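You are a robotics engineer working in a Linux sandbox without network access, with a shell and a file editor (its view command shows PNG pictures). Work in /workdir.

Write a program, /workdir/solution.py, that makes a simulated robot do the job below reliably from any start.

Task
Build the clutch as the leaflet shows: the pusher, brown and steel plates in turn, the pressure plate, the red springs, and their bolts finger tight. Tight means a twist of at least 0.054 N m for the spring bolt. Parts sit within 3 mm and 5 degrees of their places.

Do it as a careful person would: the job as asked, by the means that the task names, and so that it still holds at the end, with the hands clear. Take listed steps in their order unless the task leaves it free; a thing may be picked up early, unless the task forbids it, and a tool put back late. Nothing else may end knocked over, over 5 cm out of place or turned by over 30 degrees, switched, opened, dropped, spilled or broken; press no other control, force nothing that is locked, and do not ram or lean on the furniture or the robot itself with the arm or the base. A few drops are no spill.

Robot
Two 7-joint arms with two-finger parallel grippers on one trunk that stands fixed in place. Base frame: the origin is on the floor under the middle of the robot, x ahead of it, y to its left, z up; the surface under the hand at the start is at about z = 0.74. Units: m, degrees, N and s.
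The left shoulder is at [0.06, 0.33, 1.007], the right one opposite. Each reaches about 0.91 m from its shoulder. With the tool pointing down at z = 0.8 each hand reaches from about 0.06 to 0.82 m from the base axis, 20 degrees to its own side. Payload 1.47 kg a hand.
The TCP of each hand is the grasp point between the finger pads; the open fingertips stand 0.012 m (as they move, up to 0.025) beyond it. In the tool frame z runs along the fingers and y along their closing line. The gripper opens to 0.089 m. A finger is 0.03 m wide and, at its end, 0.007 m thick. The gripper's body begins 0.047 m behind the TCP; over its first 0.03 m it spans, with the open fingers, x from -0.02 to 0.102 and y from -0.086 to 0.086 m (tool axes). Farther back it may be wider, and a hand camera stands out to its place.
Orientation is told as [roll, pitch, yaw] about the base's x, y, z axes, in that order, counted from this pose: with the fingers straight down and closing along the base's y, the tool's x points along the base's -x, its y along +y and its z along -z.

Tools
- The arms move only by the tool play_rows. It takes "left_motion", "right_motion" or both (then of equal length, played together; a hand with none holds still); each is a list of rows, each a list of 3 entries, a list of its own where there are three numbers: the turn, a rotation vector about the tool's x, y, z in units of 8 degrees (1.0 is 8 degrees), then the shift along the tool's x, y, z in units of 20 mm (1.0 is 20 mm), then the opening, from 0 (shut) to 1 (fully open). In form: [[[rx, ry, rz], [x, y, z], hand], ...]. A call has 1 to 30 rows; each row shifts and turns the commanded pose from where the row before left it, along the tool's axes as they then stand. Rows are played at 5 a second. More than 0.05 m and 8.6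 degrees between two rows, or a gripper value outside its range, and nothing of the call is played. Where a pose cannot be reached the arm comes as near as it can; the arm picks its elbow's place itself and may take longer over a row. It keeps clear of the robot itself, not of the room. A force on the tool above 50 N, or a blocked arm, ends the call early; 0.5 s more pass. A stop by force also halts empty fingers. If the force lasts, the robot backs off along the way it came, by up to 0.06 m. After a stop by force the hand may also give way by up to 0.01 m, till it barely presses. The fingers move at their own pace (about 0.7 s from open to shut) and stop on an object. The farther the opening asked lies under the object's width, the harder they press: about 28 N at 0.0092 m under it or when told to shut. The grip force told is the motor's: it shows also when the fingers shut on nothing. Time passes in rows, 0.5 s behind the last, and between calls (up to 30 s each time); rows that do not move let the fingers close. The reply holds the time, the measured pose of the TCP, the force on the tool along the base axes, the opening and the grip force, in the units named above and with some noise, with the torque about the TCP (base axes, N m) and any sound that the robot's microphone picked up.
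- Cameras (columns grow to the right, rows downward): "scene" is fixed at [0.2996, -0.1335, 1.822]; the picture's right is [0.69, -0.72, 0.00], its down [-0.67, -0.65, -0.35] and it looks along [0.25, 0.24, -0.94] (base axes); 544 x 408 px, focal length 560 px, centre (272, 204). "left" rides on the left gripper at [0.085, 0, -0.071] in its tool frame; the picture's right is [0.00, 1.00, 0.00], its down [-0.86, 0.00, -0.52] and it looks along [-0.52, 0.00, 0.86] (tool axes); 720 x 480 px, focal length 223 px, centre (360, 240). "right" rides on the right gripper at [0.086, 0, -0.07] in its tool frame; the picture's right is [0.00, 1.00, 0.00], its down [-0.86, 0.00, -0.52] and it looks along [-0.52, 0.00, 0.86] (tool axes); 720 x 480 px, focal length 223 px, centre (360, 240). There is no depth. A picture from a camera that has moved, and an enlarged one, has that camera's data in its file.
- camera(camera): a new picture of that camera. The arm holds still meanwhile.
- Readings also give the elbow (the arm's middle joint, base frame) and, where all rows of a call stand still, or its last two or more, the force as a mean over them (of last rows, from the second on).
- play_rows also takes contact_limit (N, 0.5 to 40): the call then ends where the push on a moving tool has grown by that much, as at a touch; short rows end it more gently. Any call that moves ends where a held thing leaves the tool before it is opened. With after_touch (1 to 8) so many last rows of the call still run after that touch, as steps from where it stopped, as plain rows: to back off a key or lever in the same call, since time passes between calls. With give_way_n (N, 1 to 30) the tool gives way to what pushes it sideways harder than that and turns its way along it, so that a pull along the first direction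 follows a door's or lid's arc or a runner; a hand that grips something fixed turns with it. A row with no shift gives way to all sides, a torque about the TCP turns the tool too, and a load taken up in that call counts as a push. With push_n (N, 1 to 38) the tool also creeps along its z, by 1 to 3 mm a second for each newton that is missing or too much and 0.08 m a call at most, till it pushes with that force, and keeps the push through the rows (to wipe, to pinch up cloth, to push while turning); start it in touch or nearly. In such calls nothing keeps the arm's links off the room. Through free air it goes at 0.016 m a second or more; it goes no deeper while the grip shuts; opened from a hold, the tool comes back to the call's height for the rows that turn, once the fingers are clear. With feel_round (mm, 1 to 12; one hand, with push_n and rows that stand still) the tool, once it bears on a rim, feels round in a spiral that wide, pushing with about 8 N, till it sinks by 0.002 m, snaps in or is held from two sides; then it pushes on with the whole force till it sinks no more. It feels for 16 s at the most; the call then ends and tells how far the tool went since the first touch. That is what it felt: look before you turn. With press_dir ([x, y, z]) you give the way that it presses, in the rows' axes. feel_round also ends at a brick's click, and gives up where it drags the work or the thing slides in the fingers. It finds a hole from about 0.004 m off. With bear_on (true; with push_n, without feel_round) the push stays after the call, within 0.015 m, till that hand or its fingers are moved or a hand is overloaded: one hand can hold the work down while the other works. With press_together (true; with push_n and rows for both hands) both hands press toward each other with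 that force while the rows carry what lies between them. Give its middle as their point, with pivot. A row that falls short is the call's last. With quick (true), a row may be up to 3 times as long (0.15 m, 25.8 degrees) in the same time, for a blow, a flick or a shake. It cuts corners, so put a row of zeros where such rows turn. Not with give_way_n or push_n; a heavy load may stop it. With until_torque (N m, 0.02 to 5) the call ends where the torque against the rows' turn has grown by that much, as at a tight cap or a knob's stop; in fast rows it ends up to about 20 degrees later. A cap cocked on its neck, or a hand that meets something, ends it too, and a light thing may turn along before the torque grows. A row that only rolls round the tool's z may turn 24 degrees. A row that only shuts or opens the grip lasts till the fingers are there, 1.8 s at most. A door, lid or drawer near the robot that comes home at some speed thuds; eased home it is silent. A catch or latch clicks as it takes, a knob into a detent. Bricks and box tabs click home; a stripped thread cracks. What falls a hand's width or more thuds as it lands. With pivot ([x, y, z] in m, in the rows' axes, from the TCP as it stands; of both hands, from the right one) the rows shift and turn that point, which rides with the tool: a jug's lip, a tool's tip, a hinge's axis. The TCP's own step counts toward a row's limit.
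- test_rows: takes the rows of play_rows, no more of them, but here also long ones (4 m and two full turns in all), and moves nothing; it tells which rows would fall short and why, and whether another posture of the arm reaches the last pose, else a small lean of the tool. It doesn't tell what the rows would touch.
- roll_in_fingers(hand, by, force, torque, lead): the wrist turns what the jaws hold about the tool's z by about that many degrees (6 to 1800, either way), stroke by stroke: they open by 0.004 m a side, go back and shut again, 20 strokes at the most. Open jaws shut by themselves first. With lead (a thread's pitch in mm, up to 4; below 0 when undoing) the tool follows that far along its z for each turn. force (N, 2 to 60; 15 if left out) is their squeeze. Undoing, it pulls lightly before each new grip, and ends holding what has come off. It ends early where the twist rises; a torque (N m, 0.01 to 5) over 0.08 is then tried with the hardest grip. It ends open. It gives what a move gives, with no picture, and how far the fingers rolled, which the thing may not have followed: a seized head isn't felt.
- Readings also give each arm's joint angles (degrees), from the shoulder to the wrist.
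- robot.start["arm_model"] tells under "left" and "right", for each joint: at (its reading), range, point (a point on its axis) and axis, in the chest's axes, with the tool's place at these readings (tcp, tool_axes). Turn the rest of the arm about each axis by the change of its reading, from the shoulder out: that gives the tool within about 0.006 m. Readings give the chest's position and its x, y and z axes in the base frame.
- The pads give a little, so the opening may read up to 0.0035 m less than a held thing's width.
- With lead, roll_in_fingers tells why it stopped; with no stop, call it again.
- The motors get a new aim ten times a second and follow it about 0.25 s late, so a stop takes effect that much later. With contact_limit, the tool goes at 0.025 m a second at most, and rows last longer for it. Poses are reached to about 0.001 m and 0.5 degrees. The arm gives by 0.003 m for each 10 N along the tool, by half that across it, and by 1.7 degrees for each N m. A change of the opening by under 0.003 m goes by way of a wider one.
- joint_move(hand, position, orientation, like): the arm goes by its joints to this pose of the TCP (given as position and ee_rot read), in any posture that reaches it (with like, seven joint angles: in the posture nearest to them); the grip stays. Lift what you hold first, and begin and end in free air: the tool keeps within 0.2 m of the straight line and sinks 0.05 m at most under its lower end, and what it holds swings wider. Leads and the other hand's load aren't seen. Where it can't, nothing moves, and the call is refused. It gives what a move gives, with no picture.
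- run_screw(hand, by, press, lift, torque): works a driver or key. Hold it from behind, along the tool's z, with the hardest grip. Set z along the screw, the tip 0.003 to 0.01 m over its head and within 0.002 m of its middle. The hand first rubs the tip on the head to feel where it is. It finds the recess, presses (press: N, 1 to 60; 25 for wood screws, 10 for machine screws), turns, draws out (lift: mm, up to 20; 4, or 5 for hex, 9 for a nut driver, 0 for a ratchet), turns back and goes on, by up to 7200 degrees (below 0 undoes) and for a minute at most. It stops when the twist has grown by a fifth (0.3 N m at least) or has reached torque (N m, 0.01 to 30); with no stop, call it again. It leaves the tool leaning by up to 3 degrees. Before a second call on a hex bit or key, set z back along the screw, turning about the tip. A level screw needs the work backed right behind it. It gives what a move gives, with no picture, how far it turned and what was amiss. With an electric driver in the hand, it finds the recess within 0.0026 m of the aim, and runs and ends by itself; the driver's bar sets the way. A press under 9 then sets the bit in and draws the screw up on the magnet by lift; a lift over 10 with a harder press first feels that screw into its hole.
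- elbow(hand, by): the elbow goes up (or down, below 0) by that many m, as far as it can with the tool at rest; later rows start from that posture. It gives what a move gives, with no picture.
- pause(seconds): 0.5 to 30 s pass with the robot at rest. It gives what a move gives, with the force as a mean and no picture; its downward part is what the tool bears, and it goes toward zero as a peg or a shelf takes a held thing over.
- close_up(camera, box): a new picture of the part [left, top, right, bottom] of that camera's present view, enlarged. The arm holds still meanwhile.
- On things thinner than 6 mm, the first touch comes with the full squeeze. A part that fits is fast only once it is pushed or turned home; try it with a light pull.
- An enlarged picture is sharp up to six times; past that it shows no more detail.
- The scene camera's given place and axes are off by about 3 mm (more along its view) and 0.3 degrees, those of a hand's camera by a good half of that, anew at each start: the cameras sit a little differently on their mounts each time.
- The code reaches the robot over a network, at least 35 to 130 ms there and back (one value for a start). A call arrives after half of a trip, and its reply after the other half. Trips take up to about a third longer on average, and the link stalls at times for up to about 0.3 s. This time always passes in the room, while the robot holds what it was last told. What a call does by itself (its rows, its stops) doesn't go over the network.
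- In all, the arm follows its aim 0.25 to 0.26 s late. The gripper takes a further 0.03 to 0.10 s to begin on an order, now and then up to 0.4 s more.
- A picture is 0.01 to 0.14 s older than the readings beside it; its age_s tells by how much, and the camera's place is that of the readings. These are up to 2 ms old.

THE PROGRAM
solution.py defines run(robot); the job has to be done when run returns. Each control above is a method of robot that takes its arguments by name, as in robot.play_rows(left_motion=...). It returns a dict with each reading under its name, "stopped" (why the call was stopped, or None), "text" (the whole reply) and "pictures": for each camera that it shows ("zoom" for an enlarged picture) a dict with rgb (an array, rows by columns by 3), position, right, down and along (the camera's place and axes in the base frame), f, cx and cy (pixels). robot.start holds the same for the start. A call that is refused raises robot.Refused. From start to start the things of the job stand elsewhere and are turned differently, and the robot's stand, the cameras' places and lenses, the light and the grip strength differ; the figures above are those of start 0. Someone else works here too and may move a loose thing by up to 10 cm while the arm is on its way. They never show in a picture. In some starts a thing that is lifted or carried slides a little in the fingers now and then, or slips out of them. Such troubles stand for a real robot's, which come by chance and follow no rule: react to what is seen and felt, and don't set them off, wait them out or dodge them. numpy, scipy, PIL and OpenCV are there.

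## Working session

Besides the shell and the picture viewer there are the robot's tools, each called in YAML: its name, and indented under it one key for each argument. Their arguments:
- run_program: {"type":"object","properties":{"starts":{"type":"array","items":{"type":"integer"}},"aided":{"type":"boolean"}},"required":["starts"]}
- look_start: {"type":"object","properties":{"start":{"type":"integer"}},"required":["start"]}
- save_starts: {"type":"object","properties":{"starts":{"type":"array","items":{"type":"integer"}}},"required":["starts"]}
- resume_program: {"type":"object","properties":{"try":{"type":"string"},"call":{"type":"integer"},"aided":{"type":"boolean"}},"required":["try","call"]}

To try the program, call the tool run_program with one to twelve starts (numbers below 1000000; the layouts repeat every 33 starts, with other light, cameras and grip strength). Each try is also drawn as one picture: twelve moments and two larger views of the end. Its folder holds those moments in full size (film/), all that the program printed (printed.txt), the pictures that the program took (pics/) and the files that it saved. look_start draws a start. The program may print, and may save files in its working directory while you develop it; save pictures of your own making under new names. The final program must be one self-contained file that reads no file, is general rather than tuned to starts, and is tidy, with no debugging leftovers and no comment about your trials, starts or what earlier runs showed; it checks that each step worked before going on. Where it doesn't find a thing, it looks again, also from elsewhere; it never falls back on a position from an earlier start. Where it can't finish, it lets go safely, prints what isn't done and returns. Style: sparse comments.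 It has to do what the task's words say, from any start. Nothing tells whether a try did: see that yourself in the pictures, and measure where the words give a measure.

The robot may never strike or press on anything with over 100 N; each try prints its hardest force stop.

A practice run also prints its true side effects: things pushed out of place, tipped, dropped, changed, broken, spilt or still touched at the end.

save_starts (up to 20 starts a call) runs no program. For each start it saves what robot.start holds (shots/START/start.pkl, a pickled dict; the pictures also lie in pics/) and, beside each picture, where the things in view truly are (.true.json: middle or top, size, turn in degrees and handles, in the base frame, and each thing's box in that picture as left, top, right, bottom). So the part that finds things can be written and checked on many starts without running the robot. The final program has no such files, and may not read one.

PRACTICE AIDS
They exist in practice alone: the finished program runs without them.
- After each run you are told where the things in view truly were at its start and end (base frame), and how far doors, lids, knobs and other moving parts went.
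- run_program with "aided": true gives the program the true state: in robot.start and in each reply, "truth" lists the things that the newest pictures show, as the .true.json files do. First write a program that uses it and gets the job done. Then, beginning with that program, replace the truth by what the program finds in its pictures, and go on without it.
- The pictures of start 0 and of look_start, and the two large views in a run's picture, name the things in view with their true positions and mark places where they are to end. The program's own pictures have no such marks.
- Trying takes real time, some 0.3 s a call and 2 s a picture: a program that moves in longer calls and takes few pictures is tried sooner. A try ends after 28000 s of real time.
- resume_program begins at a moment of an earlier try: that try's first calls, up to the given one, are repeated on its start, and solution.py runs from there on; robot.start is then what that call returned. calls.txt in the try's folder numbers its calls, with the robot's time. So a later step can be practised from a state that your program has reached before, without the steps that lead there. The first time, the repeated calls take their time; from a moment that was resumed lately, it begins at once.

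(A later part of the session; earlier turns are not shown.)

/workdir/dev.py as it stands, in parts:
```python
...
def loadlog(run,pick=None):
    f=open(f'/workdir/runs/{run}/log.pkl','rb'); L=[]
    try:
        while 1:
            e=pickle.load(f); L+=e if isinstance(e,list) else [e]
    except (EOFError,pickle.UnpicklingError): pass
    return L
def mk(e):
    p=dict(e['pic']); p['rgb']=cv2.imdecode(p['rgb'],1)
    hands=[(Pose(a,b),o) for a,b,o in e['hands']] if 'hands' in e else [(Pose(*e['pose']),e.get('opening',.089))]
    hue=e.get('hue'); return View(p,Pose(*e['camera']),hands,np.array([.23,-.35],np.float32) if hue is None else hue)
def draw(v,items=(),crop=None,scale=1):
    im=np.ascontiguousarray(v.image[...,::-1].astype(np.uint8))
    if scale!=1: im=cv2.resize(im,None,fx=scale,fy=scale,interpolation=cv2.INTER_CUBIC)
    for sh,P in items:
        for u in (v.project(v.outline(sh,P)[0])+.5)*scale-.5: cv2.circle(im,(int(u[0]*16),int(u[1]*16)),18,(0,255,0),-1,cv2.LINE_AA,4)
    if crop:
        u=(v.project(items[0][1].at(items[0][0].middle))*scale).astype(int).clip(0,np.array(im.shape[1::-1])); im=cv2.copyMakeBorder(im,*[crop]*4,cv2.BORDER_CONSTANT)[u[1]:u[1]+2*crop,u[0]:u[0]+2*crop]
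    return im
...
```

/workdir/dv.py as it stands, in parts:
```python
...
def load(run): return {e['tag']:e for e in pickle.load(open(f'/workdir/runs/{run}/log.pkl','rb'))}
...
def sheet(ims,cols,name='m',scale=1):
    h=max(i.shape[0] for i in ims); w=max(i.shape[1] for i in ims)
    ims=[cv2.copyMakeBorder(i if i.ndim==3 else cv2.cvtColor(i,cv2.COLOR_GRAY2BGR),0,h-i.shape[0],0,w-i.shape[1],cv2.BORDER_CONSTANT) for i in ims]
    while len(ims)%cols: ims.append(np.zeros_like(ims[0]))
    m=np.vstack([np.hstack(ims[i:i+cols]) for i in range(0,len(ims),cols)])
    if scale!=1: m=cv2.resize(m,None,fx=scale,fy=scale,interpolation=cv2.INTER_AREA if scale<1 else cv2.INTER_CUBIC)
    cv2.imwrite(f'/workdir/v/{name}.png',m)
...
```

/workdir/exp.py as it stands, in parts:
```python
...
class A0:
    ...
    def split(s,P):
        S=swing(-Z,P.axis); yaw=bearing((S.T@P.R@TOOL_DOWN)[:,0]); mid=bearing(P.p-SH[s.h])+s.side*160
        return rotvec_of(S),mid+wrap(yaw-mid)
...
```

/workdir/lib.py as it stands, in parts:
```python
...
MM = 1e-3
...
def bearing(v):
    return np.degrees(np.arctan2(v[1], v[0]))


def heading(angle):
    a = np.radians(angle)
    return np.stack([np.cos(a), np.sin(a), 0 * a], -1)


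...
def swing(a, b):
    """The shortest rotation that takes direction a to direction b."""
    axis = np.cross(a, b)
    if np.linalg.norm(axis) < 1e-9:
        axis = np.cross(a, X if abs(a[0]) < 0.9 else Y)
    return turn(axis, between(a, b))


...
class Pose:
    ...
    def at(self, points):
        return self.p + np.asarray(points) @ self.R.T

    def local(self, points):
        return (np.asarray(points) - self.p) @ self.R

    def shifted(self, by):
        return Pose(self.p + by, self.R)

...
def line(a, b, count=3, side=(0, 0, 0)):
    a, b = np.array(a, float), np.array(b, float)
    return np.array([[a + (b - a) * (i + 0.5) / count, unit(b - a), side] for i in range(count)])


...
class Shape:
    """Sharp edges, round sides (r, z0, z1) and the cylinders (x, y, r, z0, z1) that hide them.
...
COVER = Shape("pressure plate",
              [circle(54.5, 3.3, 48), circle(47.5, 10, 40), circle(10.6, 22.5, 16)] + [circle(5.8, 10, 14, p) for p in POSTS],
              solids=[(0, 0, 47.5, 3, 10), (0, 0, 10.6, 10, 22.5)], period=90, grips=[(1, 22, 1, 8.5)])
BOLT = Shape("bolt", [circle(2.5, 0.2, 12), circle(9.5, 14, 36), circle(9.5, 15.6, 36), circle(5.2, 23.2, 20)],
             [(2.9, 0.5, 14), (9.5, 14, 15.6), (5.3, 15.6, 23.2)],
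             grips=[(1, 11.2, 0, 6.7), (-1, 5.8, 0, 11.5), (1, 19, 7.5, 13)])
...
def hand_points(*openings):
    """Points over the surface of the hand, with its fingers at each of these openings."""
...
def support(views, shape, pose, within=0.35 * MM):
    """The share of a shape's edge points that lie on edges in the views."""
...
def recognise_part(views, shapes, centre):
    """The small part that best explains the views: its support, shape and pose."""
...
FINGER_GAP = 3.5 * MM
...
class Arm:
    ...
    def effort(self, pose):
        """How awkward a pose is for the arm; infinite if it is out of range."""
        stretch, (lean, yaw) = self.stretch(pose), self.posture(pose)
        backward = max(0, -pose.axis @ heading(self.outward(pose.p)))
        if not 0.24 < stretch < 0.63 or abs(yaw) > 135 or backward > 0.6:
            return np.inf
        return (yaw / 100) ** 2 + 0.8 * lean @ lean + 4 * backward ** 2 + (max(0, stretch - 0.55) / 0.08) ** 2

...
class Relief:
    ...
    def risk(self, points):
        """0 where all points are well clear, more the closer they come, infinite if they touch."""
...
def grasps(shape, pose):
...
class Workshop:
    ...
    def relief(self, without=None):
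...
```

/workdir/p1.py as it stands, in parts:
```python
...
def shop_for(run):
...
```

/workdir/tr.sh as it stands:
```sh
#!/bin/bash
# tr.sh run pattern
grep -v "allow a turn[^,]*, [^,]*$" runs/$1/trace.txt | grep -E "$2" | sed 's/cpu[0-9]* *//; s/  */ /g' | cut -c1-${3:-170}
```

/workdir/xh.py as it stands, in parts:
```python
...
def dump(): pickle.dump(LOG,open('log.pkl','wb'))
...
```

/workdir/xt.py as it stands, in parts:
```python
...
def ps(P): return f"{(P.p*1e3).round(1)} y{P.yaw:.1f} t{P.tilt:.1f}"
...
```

```bash
cd /workdir; ./tr.sh 030_start235 '.' 190 | sed -n '/===== bolt/,/===== bolt 3/p' | grep -v -E '> |jump|sup bolt_height' | head -40; ./tr.sh 030_start235 '.' 190 | sed -n '/===== bolt/,/===== bolt 3/p' | grep -E 'bolt_height .*->|lower_part|measure_load'; for s in 232 235 238 252 261 262 245 258; do echo $s $(grep -E "bolt_height .*->" runs/030_start$s/trace.txt | awk '{printf "%.1f ", $NF}'); done
```

```text
 991.2 c670 ===== bolt 4 rss167
 1013.8 c681 sup pick_up (v149) bolt [625.9 9. 739.2] y-0.0 t0.3 0.78
 1031.1 c697 sup confirm_basket (v152, v153) basket [527.8 60.1 740. ] y90.1 t0.0 0.79
 1041.7 c708 stop left stopped in row 1 (left hand): the force on the tool changed by as much as was asked; the commanded pose now li [1.1, -0.2, 0.0]
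 1041.7 c708 short left 1.6 [509.1 78.6 870.6] y-29.8 t178.7
 1119.0 c722 note left roll_in_fingers {'fingers rolled': '1090.0', 'strokes': '7'}
 1122.9 c724 note left play_rows {'left hand out of reach, approached as far as the arm can': 'row 8 (row 8: joint 7 at its end (1 is at the shoulder); sho'}
 1222.0 c734 note left roll_in_fingers {'fingers rolled': '1252.0', 'strokes': '10'}
 1243.6 c741 stop left the twist at the wrist rose to the torque asked for [-1.0, 0.0, -0.1]
 1243.6 c741 note left roll_in_fingers {'fingers rolled': '11.0', 'strokes': '2'}
 1263.6 c751 stop left the twist at the wrist rose to the torque asked for [-0.8, 0.3, -0.3]
 1263.6 c751 note left roll_in_fingers {'fingers rolled': '12.0', 'strokes': '2'}
 1267.3 c754 ===== bolt 3 rss167
 1558.4 c848 ===== bolt 2 rss167
 1584.8 c859 sup pick_up (v179) bolt [745.3 55. 739.6] y-0.0 t0.3 0.76
 1604.5 c877 sup confirm_basket (v182, v183) basket [528.1 59.9 740. ] y90.0 t0.0 0.82
 1615.8 c889 stop left stopped in row 1 (left hand): the force on the tool changed by as much as was asked; the commanded pose now li [-0.7, 0.1, -0.3]
 1694.8 c903 note left roll_in_fingers {'fingers rolled': '1090.0', 'strokes': '7'}
 1698.2 c905 note left play_rows {'left hand out of reach, approached as far as the arm can': 'row 8 (row 8: joint 7 at its end (1 is at the shoulder); sho'}
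 1777.1 c914 stop left the twist at the wrist rose to the torque asked for [0.2, 0.8, 0.3]
 1777.1 c914 note left roll_in_fingers {'fingers rolled': '1042.0', 'strokes': '8'}
 1798.4 c922 stop left the twist at the wrist rose to the torque asked for [-0.1, -0.2, -0.4]
 1798.4 c922 note left roll_in_fingers {'fingers rolled': '2.0', 'strokes': '2'}
 1802.1 c925 ===== bolt 1 rss167
 1835.9 c938 sup pick_up (v193) bolt [ 759. -256. 740.1] y0.0 t0.3 0.59
 1856.2 c955 sup confirm_basket (v196, v197) basket [528.1 60.2 740. ] y90.2 t0.0 0.67
 1863.6 c962 stop right stopped in row 1 (right hand): the force on the tool changed by as much as was asked; the commanded pose now l [-0.5, -0.2, -0.4]
 1863.6 c962 short right 6.3 [539.9 72.8 877. ] y44.9 t179.9
 1871.0 c963 stop right stopped in row 3 (right hand): it sank and bears again, or is held from two sides; the commanded pose is now t [1.2, -0.7, 1.1]
 1871.0 c963 note right play_rows {'the right tool went since the first touch': '[-0.0001, -0.0003, -0.0008]'}
 1967.4 c983 note left roll_in_fingers {'fingers rolled': '1270.0', 'strokes': '8'}
 1970.6 c985 note left play_rows {'left hand out of reach, approached as far as the arm can': 'row 8 (row 8: joint 7 at its end (1 is at the shoulder); sho'}
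 2048.6 c995 note left roll_in_fingers {'fingers rolled': '917.0', 'strokes': '8'}
 2072.8 c1005 stop left the twist at the wrist rose to the torque asked for [0.2, -0.1, -0.4]
 2072.8 c1005 note left roll_in_fingers {'fingers rolled': '2.0', 'strokes': '2'}
 2091.1 c1013 stop left the twist at the wrist rose to the torque asked for [-0.2, -0.1, 0.0]
 2091.1 c1013 note left roll_in_fingers {'fingers rolled': '2.0', 'strokes': '2'}
 1031.1 c695 measure_load left (v150, v151) -> None [ 0.2 -0. 40.5] y180.0 t178.5 sup 0.67
 1041.7 c708 lower_part left M 0 91.5 88.5 -> True 
 1055.5 c717 bolt_height left 0 M -> 5.571 
 1134.1 c729 bolt_height left 0 M -> 2.793 
 1228.9 c737 bolt_height left 0 M -> -0.3134 
 1247.2 c744 bolt_height left 0 M -> -0.3448 
 1267.3 c754 bolt_height left 0 M -> -0.1506 
 1604.5 c875 measure_load left (v180, v181) -> None [-16.7 0. 41.2] y-180.0 t161.9 sup 0.61
 1615.8 c889 lower_part left M 1 91.5 88.5 -> True 
 1630.0 c898 bolt_height left 1 M -> 6.704 
 1708.3 c910 bolt_height left 1 M -> 3.531 
 1783.9 c917 bolt_height left 1 M -> 0.933 
 1802.1 c925 bolt_height left 1 M -> 0.6668 
 1856.2 c953 measure_load right (v194, v195) -> None [ 8.5 0.5 42.2] y-180.0 t180.0 sup 0.61
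 1871.0 c963 lower_part right M 3 91.5 88.5 -> True 
 1892.7 c975 bolt_height left 3 M -> 6.561 
 1980.9 c990 bolt_height left 3 M -> 2.464 
 2057.2 c999 bolt_height left 3 M -> -0.1964 
 2076.2 c1008 bolt_height left 3 M -> 0.1465 
 2094.5 c1016 bolt_height left 3 M -> -0.1601 
232
235 5.6 2.8 -0.3 -0.3 -0.2 6.3 3.0 -0.0 -0.1 0.1 6.7 3.5 0.9 0.7 6.6 2.5 -0.2 0.1 -0.2
238 6.7 3.3 0.4 0.6 0.8 6.4 2.8 0.0 0.2 6.6 3.4 0.5 0.8
252 6.2 3.1 0.3 0.4 0.1 6.5 3.4 0.5 0.3 0.3 7.2 4.4 0.9 0.6 1.0 6.8 3.9 0.8 1.2 1.1
261 6.1 2.7 0.4 0.1 5.9 2.3 0.3 0.2 6.8 3.3 0.6 0.8 1.0 6.9 3.2 0.7 0.5 0.8
262 7.0 3.4 0.9 0.9 0.8 6.3 3.0 0.4 0.7 6.7 3.9 1.0 1.1
245 6.0 3.1 0.1 -0.2 0.6 6.5 2.9 0.2 -0.0 -0.2 6.0 3.3 0.1 0.4 6.8 3.3 0.7 0.8
258 6.1 3.4 -0.4 0.4 0.1 6.3 2.9 0.1 0.1 0.1 6.9 3.4 0.6 1.2 0.9
```

```bash
cd /workdir; for s in 238 262 258; do echo == $s; ./tr.sh 030_start$s 'recognise_part|plan_grasp|drag|!|would not|take|=====' 170 | sed -n '/===== bolt 1/,$p' | head -9; done; echo; ./tr.sh 030_start232 'recognise|plan_grasp|!|would not|take|=====|measure_load .*->|stop' 170 | sed -n '/===== press/,$p' | head -22
```

```text
== 238
 1927.1 c1051 ===== bolt 1 rss167
 1938.5 c1059 recognise_part (v205, v206, v207) (bolt) [0.778 0.03 0.75 ] -> (0.6196, bolt, [787.6 31.5 757.8] y-153.2 t127.0) 
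 1938.5 c1059 plan_grasp ['bolt']@[778. 30. 751.] -> None 
 1938.5 c1059 > drag ['bolt']@[778. 30. 751.]
 1938.5 c1059 ! drag the bolt cannot be reached
 1938.5 c1059 ! insert_part the bolt cannot be reached
 2002.7 c1085 recognise_part (v215, v216, v217) (bolt, pusher) [0.77 0.03 0.755] -> (0.5845, bolt, [787.7 31.5 757.1] y-152.7 t126.0) 
 2002.7 c1085 plan_grasp ['bolt']@[778. 30. 750.] -> None 
 2002.7 c1085 > drag ['bolt']@[778. 30. 750.]
== 262
 1908.3 c1036 ===== bolt 1 rss169
 1920.5 c1044 recognise_part (v206, v207, v208) (bolt, pusher) [0.77 0.024 0.755] -> (0.6343, bolt, [788.4 24.5 759.2] y174.3 t128.0) 
 1920.5 c1044 plan_grasp ['bolt']@[779. 25. 752.] -> None 
 1920.5 c1044 > drag ['bolt']@[779. 25. 752.]
 1920.5 c1044 ! drag the bolt cannot be reached
 1920.5 c1044 ! insert_part the bolt cannot be reached
 1990.3 c1070 recognise_part (v216, v217, v218) (bolt, pusher) [0.772 0.024 0.755] -> (0.6423, bolt, [788.5 24.4 758.9] y174.3 t127.6) 
 1990.3 c1070 plan_grasp ['bolt']@[779. 25. 752.] -> None 
 1990.3 c1070 > drag ['bolt']@[779. 25. 752.]
== 258
 2029.5 c1040 ===== bolt 1 rss167
 2042.3 c1048 recognise_part (v198, v199, v200) (bolt) [0.774 0.058 0.75 ] -> (0.615, bolt, [784.6 60.1 754.9] y-148.3 t117.6) 
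 2042.3 c1048 plan_grasp ['bolt']@[774. 58. 749.] -> None 
 2042.3 c1048 > drag ['bolt']@[774. 58. 749.]
 2042.3 c1048 ! drag the bolt cannot be reached
 2042.3 c1048 ! insert_part the bolt cannot be reached
 2110.9 c1074 recognise_part (v208, v209, v210) (bolt, pusher) [0.768 0.056 0.755] -> (0.6622, bolt, [784.7 60.1 755.2] y-148.4 t117.7) 
 2110.9 c1074 plan_grasp ['bolt']@[774. 58. 750.] -> None 
 2110.9 c1074 > drag ['bolt']@[774. 58. 750.]

 712.5 c442 ===== pressure plate 1 rss167
 726.1 c450 recognise_plate (v105, v106, v107) pressure plate [ 0.664 -0.272 0.763] [0. 0. 1.] -> (0.654, pressure plate, [ 664.5 -272.8 760. ] y9.2 t0.1) 
 726.1 c451 plan_grasp ['pressure plate']@[ 665. -273. 773.] -> (right, G(end1 [ 664.6 -272.8 799.2] y-35.8 t179.9 c0.0)) 
 740.6 c461 take right pressure plate [ 664.5 -272.8 760. ] y9.2 t0.1 0.022 1 -> None w22.0
 742.5 c464 measure_load right (v109) -> None [-0.4 -0.1 38.8] y-45.0 t179.6 sup 0.74
 745.3 c465 stop right stopped in row 10 (right hand): the held thing left the tool; the commanded pose is now the measured one [-0.4, 1.6, -0.1]
 745.3 c465 ! insert_plate the pressure plate left the right hand
 804.4 c491 recognise_fallen (v117, v118, v119) pressure plate [516.7 53.5 740. ] y97.8 t0.0 60 -> (0.2388, pressure plate, [526.8 122.4 759.7] y14.9 t70.9) 
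 847.5 c499 recognise_plate (v120, v121, v122) pressure plate [ 0.664 -0.272 0.763] [0. 0. 1.] -> (0.7085, pressure plate, [ 665.4 -272.6 759.9] y9.4 t0.2) 
 847.5 c500 plan_grasp ['pressure plate']@[ 665. -273. 773.] -> (right, G(end1 [ 665.3 -272.5 799.1] y-35.6 t179.8 c0.0)) 
 861.8 c509 take right pressure plate [ 665.4 -272.6 759.9] y9.4 t0.2 0.022 1 -> None w22.0
 863.7 c512 measure_load right (v124) -> None [-0.6 -0. 39.4] y-44.8 t179.6 sup 0.74
 868.5 c513 stop right stopped in row 20 (right hand): the held thing left the tool; the commanded pose is now the measured one [-1.5, 0.9, -0.5]
 868.5 c513 ! insert_plate the pressure plate left the right hand
 924.3 c538 recognise_fallen (v132, v133, v134) pressure plate [516.6 53.5 740. ] y97.9 t0.0 60 -> (0.3475, pressure plate, [527. -12.1 787.1] y79.1 t55.5) 
 924.3 c538 ! insert_plate no pressure plate could be found and reached
 1012.6 c564 recognise_fallen (v142, v143, v144) pressure plate [516.8 53.3 740. ] y97.8 t0.0 60 -> (0.3432, pressure plate, [526.9 -12.5 787.1] y80.3 t55.1) 
 1012.6 c564 ! insert_plate no pressure plate could be found and reached
 1099.8 c589 recognise_fallen (v152, v153, v154) pressure plate [516.8 53.3 740. ] y97.8 t0.0 60 -> (0.3312, pressure plate, [526.9 -12.3 787.7] y78.0 t55.4) 
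 1099.8 c589 ! insert_plate no pressure plate could be found and reached
 1189.0 c615 recognise_fallen (v162, v163, v164) pressure plate [516.7 53.3 740. ] y97.7 t0.0 60 -> (0.3426, pressure plate, [527.1 -12.2 786.9] y80.8 t55.2) 
 1189.0 c615 ! insert_plate no pressure plate could be found and reached
```

```bash
cd /workdir; cat > a1.py <<'E'
from dev import *
ims=[]
for run,ns,sh,P in (('238',(205,206),BOLT,None),('262',(206,),BOLT,None),('232',(132,133,134),COVER,None)):
    L=loadlog('030_start'+run)
    for n in ns:
        v=mk(L[n]); ims.append(cv2.resize(draw(v),(600,400)))
    if run=='232': print([t for t in L[132]['truth'] if 'press' in t['name']])
sheet(ims,3)
E
python3 a1.py; for s in 238 262 258; do grep "survey.*T(" runs/030_start$s/trace.txt | tail -1 | cut -c1-260; done; grep -n "leaflet\|LEAFLET" src/*.py | cut -c1-170; cat p1.py p3.py
```

```text
[{'name': 'pressure plate', 'centre': [0.528, -0.022, 0.792], 'size': [0.109, 0.109, 0.023], 'yaw': 0.0, 'tilt': 59, 'foot_top_z': [0.736, 0.849]}]
 2408.1 c1237 cpu408   survey  -> None [536.7 100.9 740. ] y91.9 t0.0 T([ 553. -147.  740.] y0.1 t0.0, [546.9 370.2 740. ] y0.2 t0.0) R([682.  110.9 740. ] y0.2 t0.0) bol[770, 30, 755]
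 2378.5 c1216 cpu416   survey  -> None [525.9  59.1 740. ] y90.2 t0.0 T([592.6 315.2 740. ] y0.1 t0.0, [ 588.8 -204.4  740. ] y0.4 t0.0) R([682.7  71.  740. ] y-5.3 t0.0) bol[770, 24, 755]
 2507.8 c1220 cpu388   survey  -> None [463.4  44.1 740. ] y172.6 t0.0 T([ 569.8 -200.   740. ] y176.5 t0.0, [568.4 367.5 740. ] y171.3 t0.0) R([674.7  59.2 740. ] y-0.2 t0.0) bol[768, 56, 755]
src/b_shapes.py:116:LEAFLET_BLOCKS = [(x, 250, -212, 212, 1.8 * (x + 5)) for x in range(0, 150, 5)]
src/d_arms.py:124:        """From a pose straight up, then to travel height, clear of the leaflet and well within reach."""
src/e_survey.py:18:def leaflet_stencil(x, y):
src/e_survey.py:38:        self.leaflets = [pose for _, pose in self.by_colour("cold", leaflet_stencil, 220, [0], range(-30, 31, 3), 0.6)]
src/e_survey.py:39:        for pose in self.leaflets:
src/g_job.py:83:        things += [(pose, LEAFLET_BLOCKS, []) for pose in table.leaflets] + [(pose, TRAY_BLOCKS, []) for pose in table.trays]
src/h_job.py:6:    """The steps of the leaflet. After a mishap, a step is told how many parts of its kind are `left`."""
from dev import *
import sys,os
class Fake:
    Refused=KeyError
    def __init__(s,n): s.start=pickle.load(open(f'shots/{n}/start.pkl','rb'))
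def shop_for(run):
    n=int(run.split('start')[1])%33; C=Clutch(Fake(n)); W=C.shop; f=f'v/S_{run}.pkl'
    if not os.path.exists(f): pickle.dump(Survey(survey_views(run)),open(f,'wb'))
    S=pickle.load(open(f,'rb')); by={s.name:s for s in (BROWN,STEEL,COVER,BOLT,PUSHER,SPRING)}
    for l in S.loose: l.shapes=[by[s.name] for s in l.shapes]
    S.loose=[l for l in S.loose if abs(l.place[1]-S.basket.p[1])<.41]
    W.table=S; W.basket=S.basket
    for a in W.arms: a.would_reach=lambda t:True; a.park=lambda:None
    return C,W
from p1 import *
from collections import Counter
rng=np.random.default_rng(int(sys.argv[2])); C,W=shop_for(sys.argv[1]); mode=sys.argv[3]
W.table.loose=[l for l in W.table.loose if not l.shapes[0].period]
if mode=='cover': W.stack=61.5; W.covered=True; W.sprung=[0,1,2]
rel=W.relief(); res=Counter()
def cloud(sh):
    return np.concatenate([sh.edges[:,0]]+[circle(r/MM,z/MM,16)[:,0]*MM for r,a,b in sh.rounds for z in np.linspace(a,b,5)])
n=0; t0=time.time()
while n<int(sys.argv[4]):
    sh,tilt=[(SPRING,90),(SPRING,0),(BOLT,119),(BOLT,180),(BOLT,65),(BOLT,0),(PUSHER,180),(PUSHER,0),(PUSHER,70),(PUSHER,90)][rng.integers(10 if mode=='table' else 5)]
    xy=W.basket.p[:2]+(rng.uniform([-.15,-.25],[.27,.25]) if mode=='table' else rng.uniform(-.045,.045,2))
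    if xy[0]<.33: continue
    R=turn(Z,rng.uniform(0,360))@turn(Y,tilt); P=Pose(np.r_[xy,0]-R@sh.middle,R); pts=P.at(cloud(sh)); g=rel.ground(pts)[:,2]
    lift=g-pts[:,2]; P=P.shifted(Z*lift.max())
    if lift.max()-(g.min()-pts[:,2].min())>.003 or (mode=='table' and g.max()>.755): continue
    n+=1; part=Loose([sh],P.at(sh.middle),P); place=C.seat(112,None if sh is PUSHER else 3)
    pl=W.plan_grasp(part,partial(C.placing,place))
    if pl:
        arm,g=pl; c=C.placing(place,arm,load_of(sh,g.tool.inverse()@P,g.width,g.end)) if g.end else 99
        k='direct' if c<3 else 'one' if c<6 else 'two' if c<10 else 'move'
        risk=rel.risk(g.tool.at(hand_points(g.width+2*FINGER_GAP,g.width)))
        k+='!'*int(risk>=4)
    else: k='NONE'; print('none',sh.name,tilt,(part.place*1e3).round(),(W.basket.local(part.place)*1e3).round(),'az',round(bearing(P.axis)))
    res[(sh.name,tilt,k)]+=1
print(round((time.time()-t0)/n,1),'s each'); print('; '.join(f"{a}{b} {k}:{v}" for (a,b,k),v in sorted(res.items())))
```

View /workdir/v/m.png

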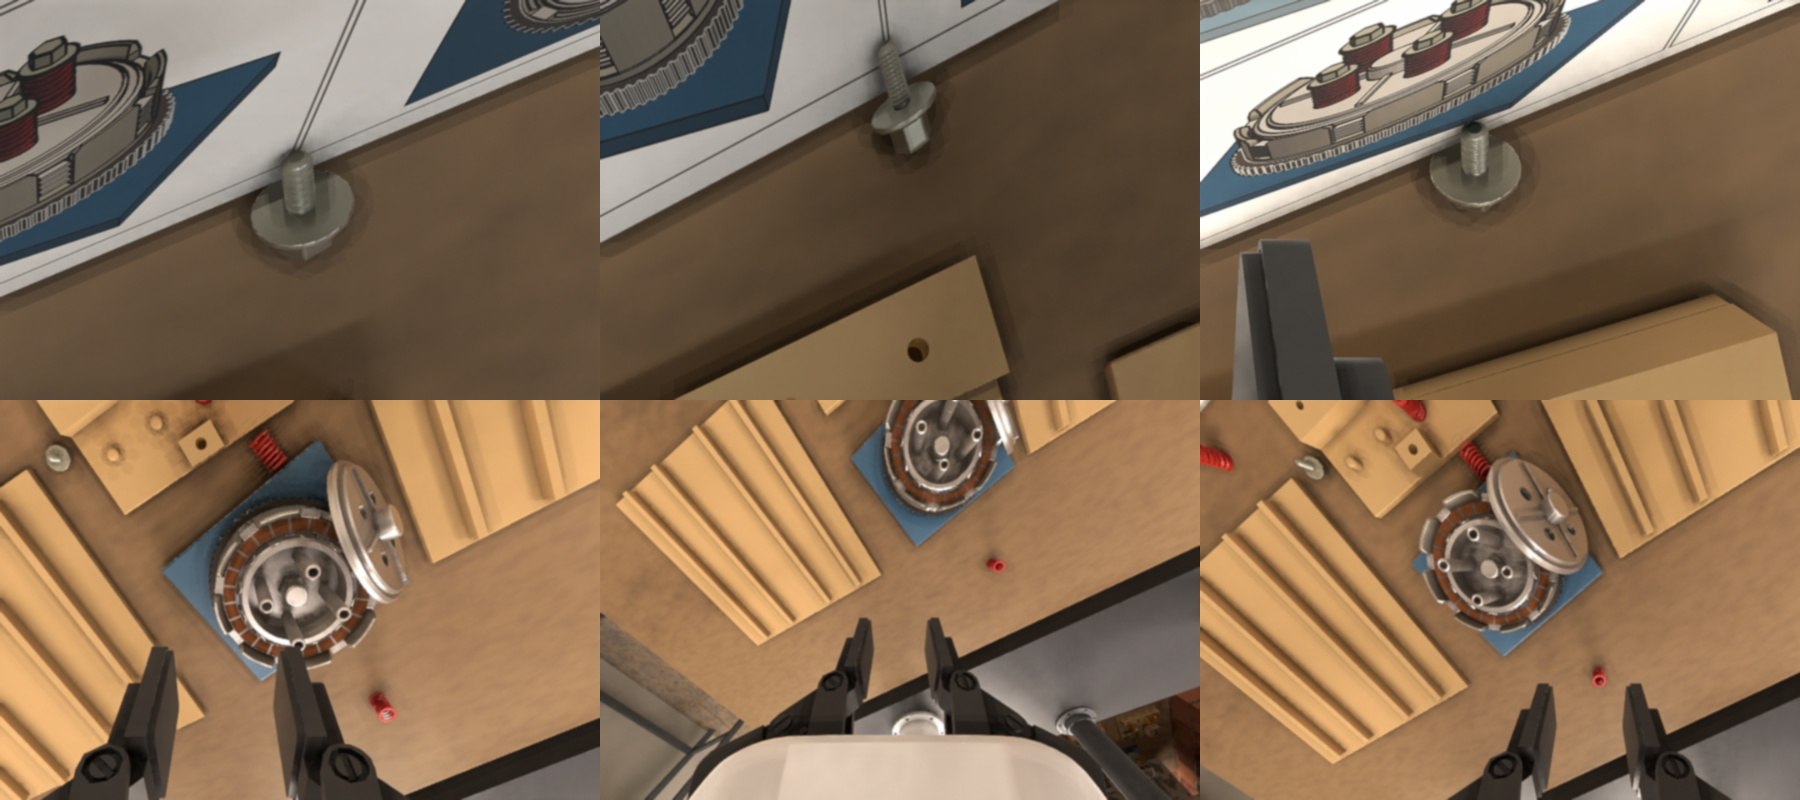

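```bash
cd /workdir; cat > a3.py <<'E'
from p1 import *
from collections import Counter
def P_(x,y,z,yaw,tilt,az): return Pose(np.array([x,y,z])*MM,swing(Z,np.sin(np.radians(tilt))*heading(az)+np.cos(np.radians(tilt))*Z))
for run,ns,c in (('238',(205,206,207),(.778,.03,.75)),('262',(206,207,208),(.779,.025,.752)),('258',(198,199,200),(.774,.058,.75))):
    L=loadlog('030_start'+run); V=[mk(L[n]) for n in ns]
    s,sh,P=recognise_part(V,[BOLT],np.array(c)); C,W=shop_for('030_start'+run); W.table.loose=[]
    print(run,ps(P),'az',round(bearing(P.axis)),'leaflet',[ps(l) for l in W.table.leaflets], (W.table.leaflets[0].local(P.p)*1e3).round(1))
    pickle.dump((P.p,P.R),open(f'v/P{run}.pkl','wb'))
    rel=W.relief(); cnt=Counter()
    for g in grasps(BOLT,P):
        e=min(a.effort(g.tool) for a in W.arms); r=rel.risk(g.tool.at(hand_points(g.width+2*FINGER_GAP,g.width)))
        cnt[(g.end,e<np.inf,r<np.inf)]+=1
    print(sorted(cnt.items()))
    # leaflet foot from the close views
    lf=W.table.leaflets[0]; E=Shape('l',[line((0,y,0),(0,y+10,0),4) for y in range(-200,200,10)])
    best=sorted([(round(support(V,E,lf.shifted(lf.R@[dx*MM,0,0]).shifted(dz*MM*Z),.4*MM),2),dx,dz) for dx in np.arange(-8,14,.5) for dz in (0,1,2,3,4,6)])[-4:]; print(best)
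E
python3 a3.py 2>&1 | sed 's/np.float64//g; s/np.True_/T/g; s/np.False_/F/g'; python3 - <<'E'
import json,glob
for n in (7,31,27):
    for f in glob.glob(f'/workdir/shots/{n}/pics/*scene*.true.json'):
        d=json.load(open(f)); d=d if isinstance(d,list) else d.get('things',d)
        print(n,set(t['name'] for t in d))
E
```

```text
238 [787.6  31.5 757.8] yaw -153.2 tilt 127.1 az -172 leaflet ['[782. 110. 740.] yaw 0.0 tilt 0.0'] [  5.6 -78.5  17.8]
[((-1, False, False), 941), ((-1, T, False), 41), ((0, False, False), 194), ((0, T, False), 22), ((1, False, False), 61), ((1, T, False), 61)]
[(0.62, (2.5), 0), (0.66, (0.0), 3), (0.66, (0.5), 6), (0.67, (-3.5), 4)]
262 [788.4  24.5 759.2] yaw 174.3 tilt 127.9 az 174 leaflet ['[784.  62. 740.] yaw 0.0 tilt 0.0'] [  4.4 -37.5  19.2]
[((-1, False, False), 978), ((-1, T, False), 38), ((0, False, False), 198), ((0, T, False), 18), ((1, False, False), 57), ((1, T, False), 57)]
[(0.63, (-0.5), 3), (0.66, (-1.0), 0), (0.67, (-1.5), 2), (0.82, (-1.5), 6)]
258 [784.6  60.1 754.9] yaw -148.3 tilt 117.7 az -170 leaflet ['[782.  60. 740.] yaw 0.0 tilt 0.0'] [ 2.6  0.1 14.9]
[((-1, False, False), 598), ((-1, T, False), 26), ((0, False, False), 184), ((0, False, True), 2), ((0, T, False), 30), ((1, False, False), 73), ((1, T, False), 69)]
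[(0.61, (1.5), 3), (0.72, (0.5), 6), (0.74, (0.5), 1), (0.79, (0.5), 0)]
7 {'clutch pusher', 'clutch spring', 'friction plate', 'spring bolt', 'pressure plate', 'steel plate', 'clutch basket'}
31 {'clutch pusher', 'clutch spring', 'friction plate', 'spring bolt', 'pressure plate', 'steel plate', 'clutch basket'}
27 {'clutch pusher', 'clutch spring', 'friction plate', 'spring bolt', 'pressure plate', 'steel plate', 'clutch basket'}
```

```bash
cd /workdir; ls v/S_* | wc -l; ls runs | grep -E '^02[2-5]' | tr '\n' ' '; cat > a4.py <<'E'
from p1 import *
import glob
seen={}
for d in sorted(glob.glob('runs/02[3-5]_*')):
    run=d[5:]; n=int(run.split('start')[1])%33
    if n in seen: continue
    try: C,W=shop_for(run)
    except Exception as e: print(run,repr(e)[:60]); continue
    seen[n]=1; lf=W.table.leaflets[0]
    out=[f"{l.shapes[0].name[:3]}{(lf.local(l.place)*1e3).round().astype(int)[:2].tolist()}" for l in W.table.loose if not l.shapes[0].period and lf.local(l.place)[0]>-.03 and abs(lf.local(l.place)[1])<.235]
    print(n,(lf.p[:2]*1e3).round(),round(lf.yaw),*out)
E
python3 a4.py; python3 -c "
import pickle;s=pickle.load(open('/workdir/shots/0/start.pkl','rb'));m=s['arm_model']['left'];print([j['range'] for j in m['joints']] if 'joints' in m else m)" | cut -c1-600
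```

```text
5
022_start0 023_start0 024_start0 025_start12 025_start15 025_start16 025_start24 025_start29 025_start6 025_start7 025_start8 023_start0 ValueError('need at least one array to concatenate')
024_start0 ValueError('need at least one array to concatenate')
12 [782.  60.] 0
15 [784. 132.] 0 spr[-26, -8] spr[-20, -88] bol[-26, 108]
16 [788.  44.] 0 bol[-28, -132] spr[-28, 100]
24 [782.  60.] 0 spr[-28, -66] spr[-24, -154] bol[-26, -206]
29 [834. 126.] 0 bol[-28, 14] bol[-28, -68] spr[-28, -202]
6 [784. -52.] 0 bol[-26, -164]
7 [782. 108.] 0 spr[-24, 74] bol[-12, -80]
8 [786.  22.] 0
{'at': [75.75, -23.24, -52.91, 120.98, -19.08, 74.4, -149.46], 'range': [[-175.0, 175.0], [-116.0, 118.0], [-175.0, 175.0], [-3.0, 181.0], [-175.0, 175.0], [-95.0, 178.0], [-175.0, 175.0]], 'point': [[0.06, 0.33, 0.0], [0.06, 0.33, 0.0], [0.0315, 0.4421, 0.2692], [0.0793, 0.4242, 0.2817], [0.3933, 0.2685, 0.2602], [0.3933, 0.2685, 0.2602], [0.4588, 0.23, 0.1632]], 'axis': [[0.0, 0.0, -1.0], [0.9692, 0.2461, 0.0], [0.0971, -0.3825, -0.9188], [0.4041, 0.8588, -0.3148], [-0.8298, 0.489, 0.2689], [0.5077, 0.8615, 0.0001], [-0.0001, -0.0001, 1.0]], 'slides': [False, False, False, False, False, Fals
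```

```bash
cd /workdir; cat > a4.py <<'E'
import json,glob
for n in range(33):
    S={}
    for f in glob.glob(f'/workdir/shots/{n}/pics/*.true.json'):
        d=json.load(open(f)); d=d if isinstance(d,list) else d.get('things',d)
        for t in d:
            if any(k in t['name'] for k in('bolt','spring','pusher')): S[tuple(t['centre'])]=t
    nb=sum('bolt' in t['name'] for t in S.values())
    print(n,f'b{nb}',*[f"{t['name'].split()[1][:3]}({int(c[0]*1e3)},{int(c[1]*1e3)},{int(c[2]*1e3)})T{t['tilt']}" for c,t in S.items() if t['tilt']>8 and t['tilt']<172])
E
python3 a4.py
```

```text
0 b2 bol(702,71,758)T119
1 b2 spr(612,19,748)T90
2 b2 bol(587,37,750)T119
3 b2
4 b2 spr(616,128,748)T90
5 b2
6 b2 spr(627,92,748)T90 spr(628,-5,748)T90
7 b2 spr(686,4,752)T70 bol(641,216,750)T119
8 b2
9 b2
10 b2
11 b2 spr(609,-24,748)T90
12 b2 spr(621,-35,748)T90
13 b2 spr(617,-27,748)T90
14 b2 spr(615,85,753)T64 bol(678,79,760)T23
15 b2
16 b2
17 b2
18 b2
19 b2 bol(723,-45,760)T23
20 b2 spr(621,-78,748)T90
21 b2
22 b2
23 b2
24 b2
25 b2 bol(631,127,751)T31
26 b2
27 b2 spr(604,108,748)T90 spr(613,-36,748)T90 spr(628,167,748)T90 bol(774,58,750)T119
28 b2
29 b2
30 b2 spr(662,-29,754)T59
31 b2 pus(755,96,747)T66
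32 b2
```

```bash
cd /workdir; cat > a5.py <<'E'
from p1 import *
for run in ('030_start238','030_start258'):
    C,W=shop_for(run); lf=W.table.leaflets[0]; L=loadlog(run); V=[mk(e) for e in L if e['tag']=='survey'][:12]
    res=[]
    for a in np.arange(54,76,1.0):
      for dx in np.arange(-6,7,1.5):
        for w in (208,209,210,211,212):
            d=np.array([np.cos(np.radians(a)),0,np.sin(np.radians(a))])
            E=Shape('l',[line([dx,s*w,0],[dx,s*w,0]+250*d,30) for s in(-1,1)])
            res.append((round(support(V,E,lf,.8*MM),2),a,dx,w))
    print(run,[tuple(map(float,r)) for r in sorted(res)[-5:]])
V=[mk(L[n]) for n in (198,199,200)]
im=cv2.imread('runs/030_start258/film.png'); print(im.shape)
E
python3 a5.py; ls runs/030_start258/film
```

```text
030_start238 [(0.5, 62.0, 0.0, 211.0), (0.52, 60.0, 0.0, 210.0), (0.54, 59.0, -4.5, 211.0), (0.56, 61.0, -1.5, 211.0), (0.59, 60.0, -3.0, 211.0)]
030_start258 [(0.57, 61.0, 0.0, 210.0), (0.59, 60.0, -3.0, 210.0), (0.6, 59.0, -4.5, 210.0), (0.6, 62.0, 0.0, 210.0), (0.62, 61.0, -1.5, 210.0)]
(1000, 1280, 3)
00_0s.png
01_67s.png
02_125s.png
03_234s.png
04_364s.png
05_561s.png
06_772s.png
07_1003s.png
08_1307s.png
09_1673s.png
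10_2135s.png
11_2551s.png
```

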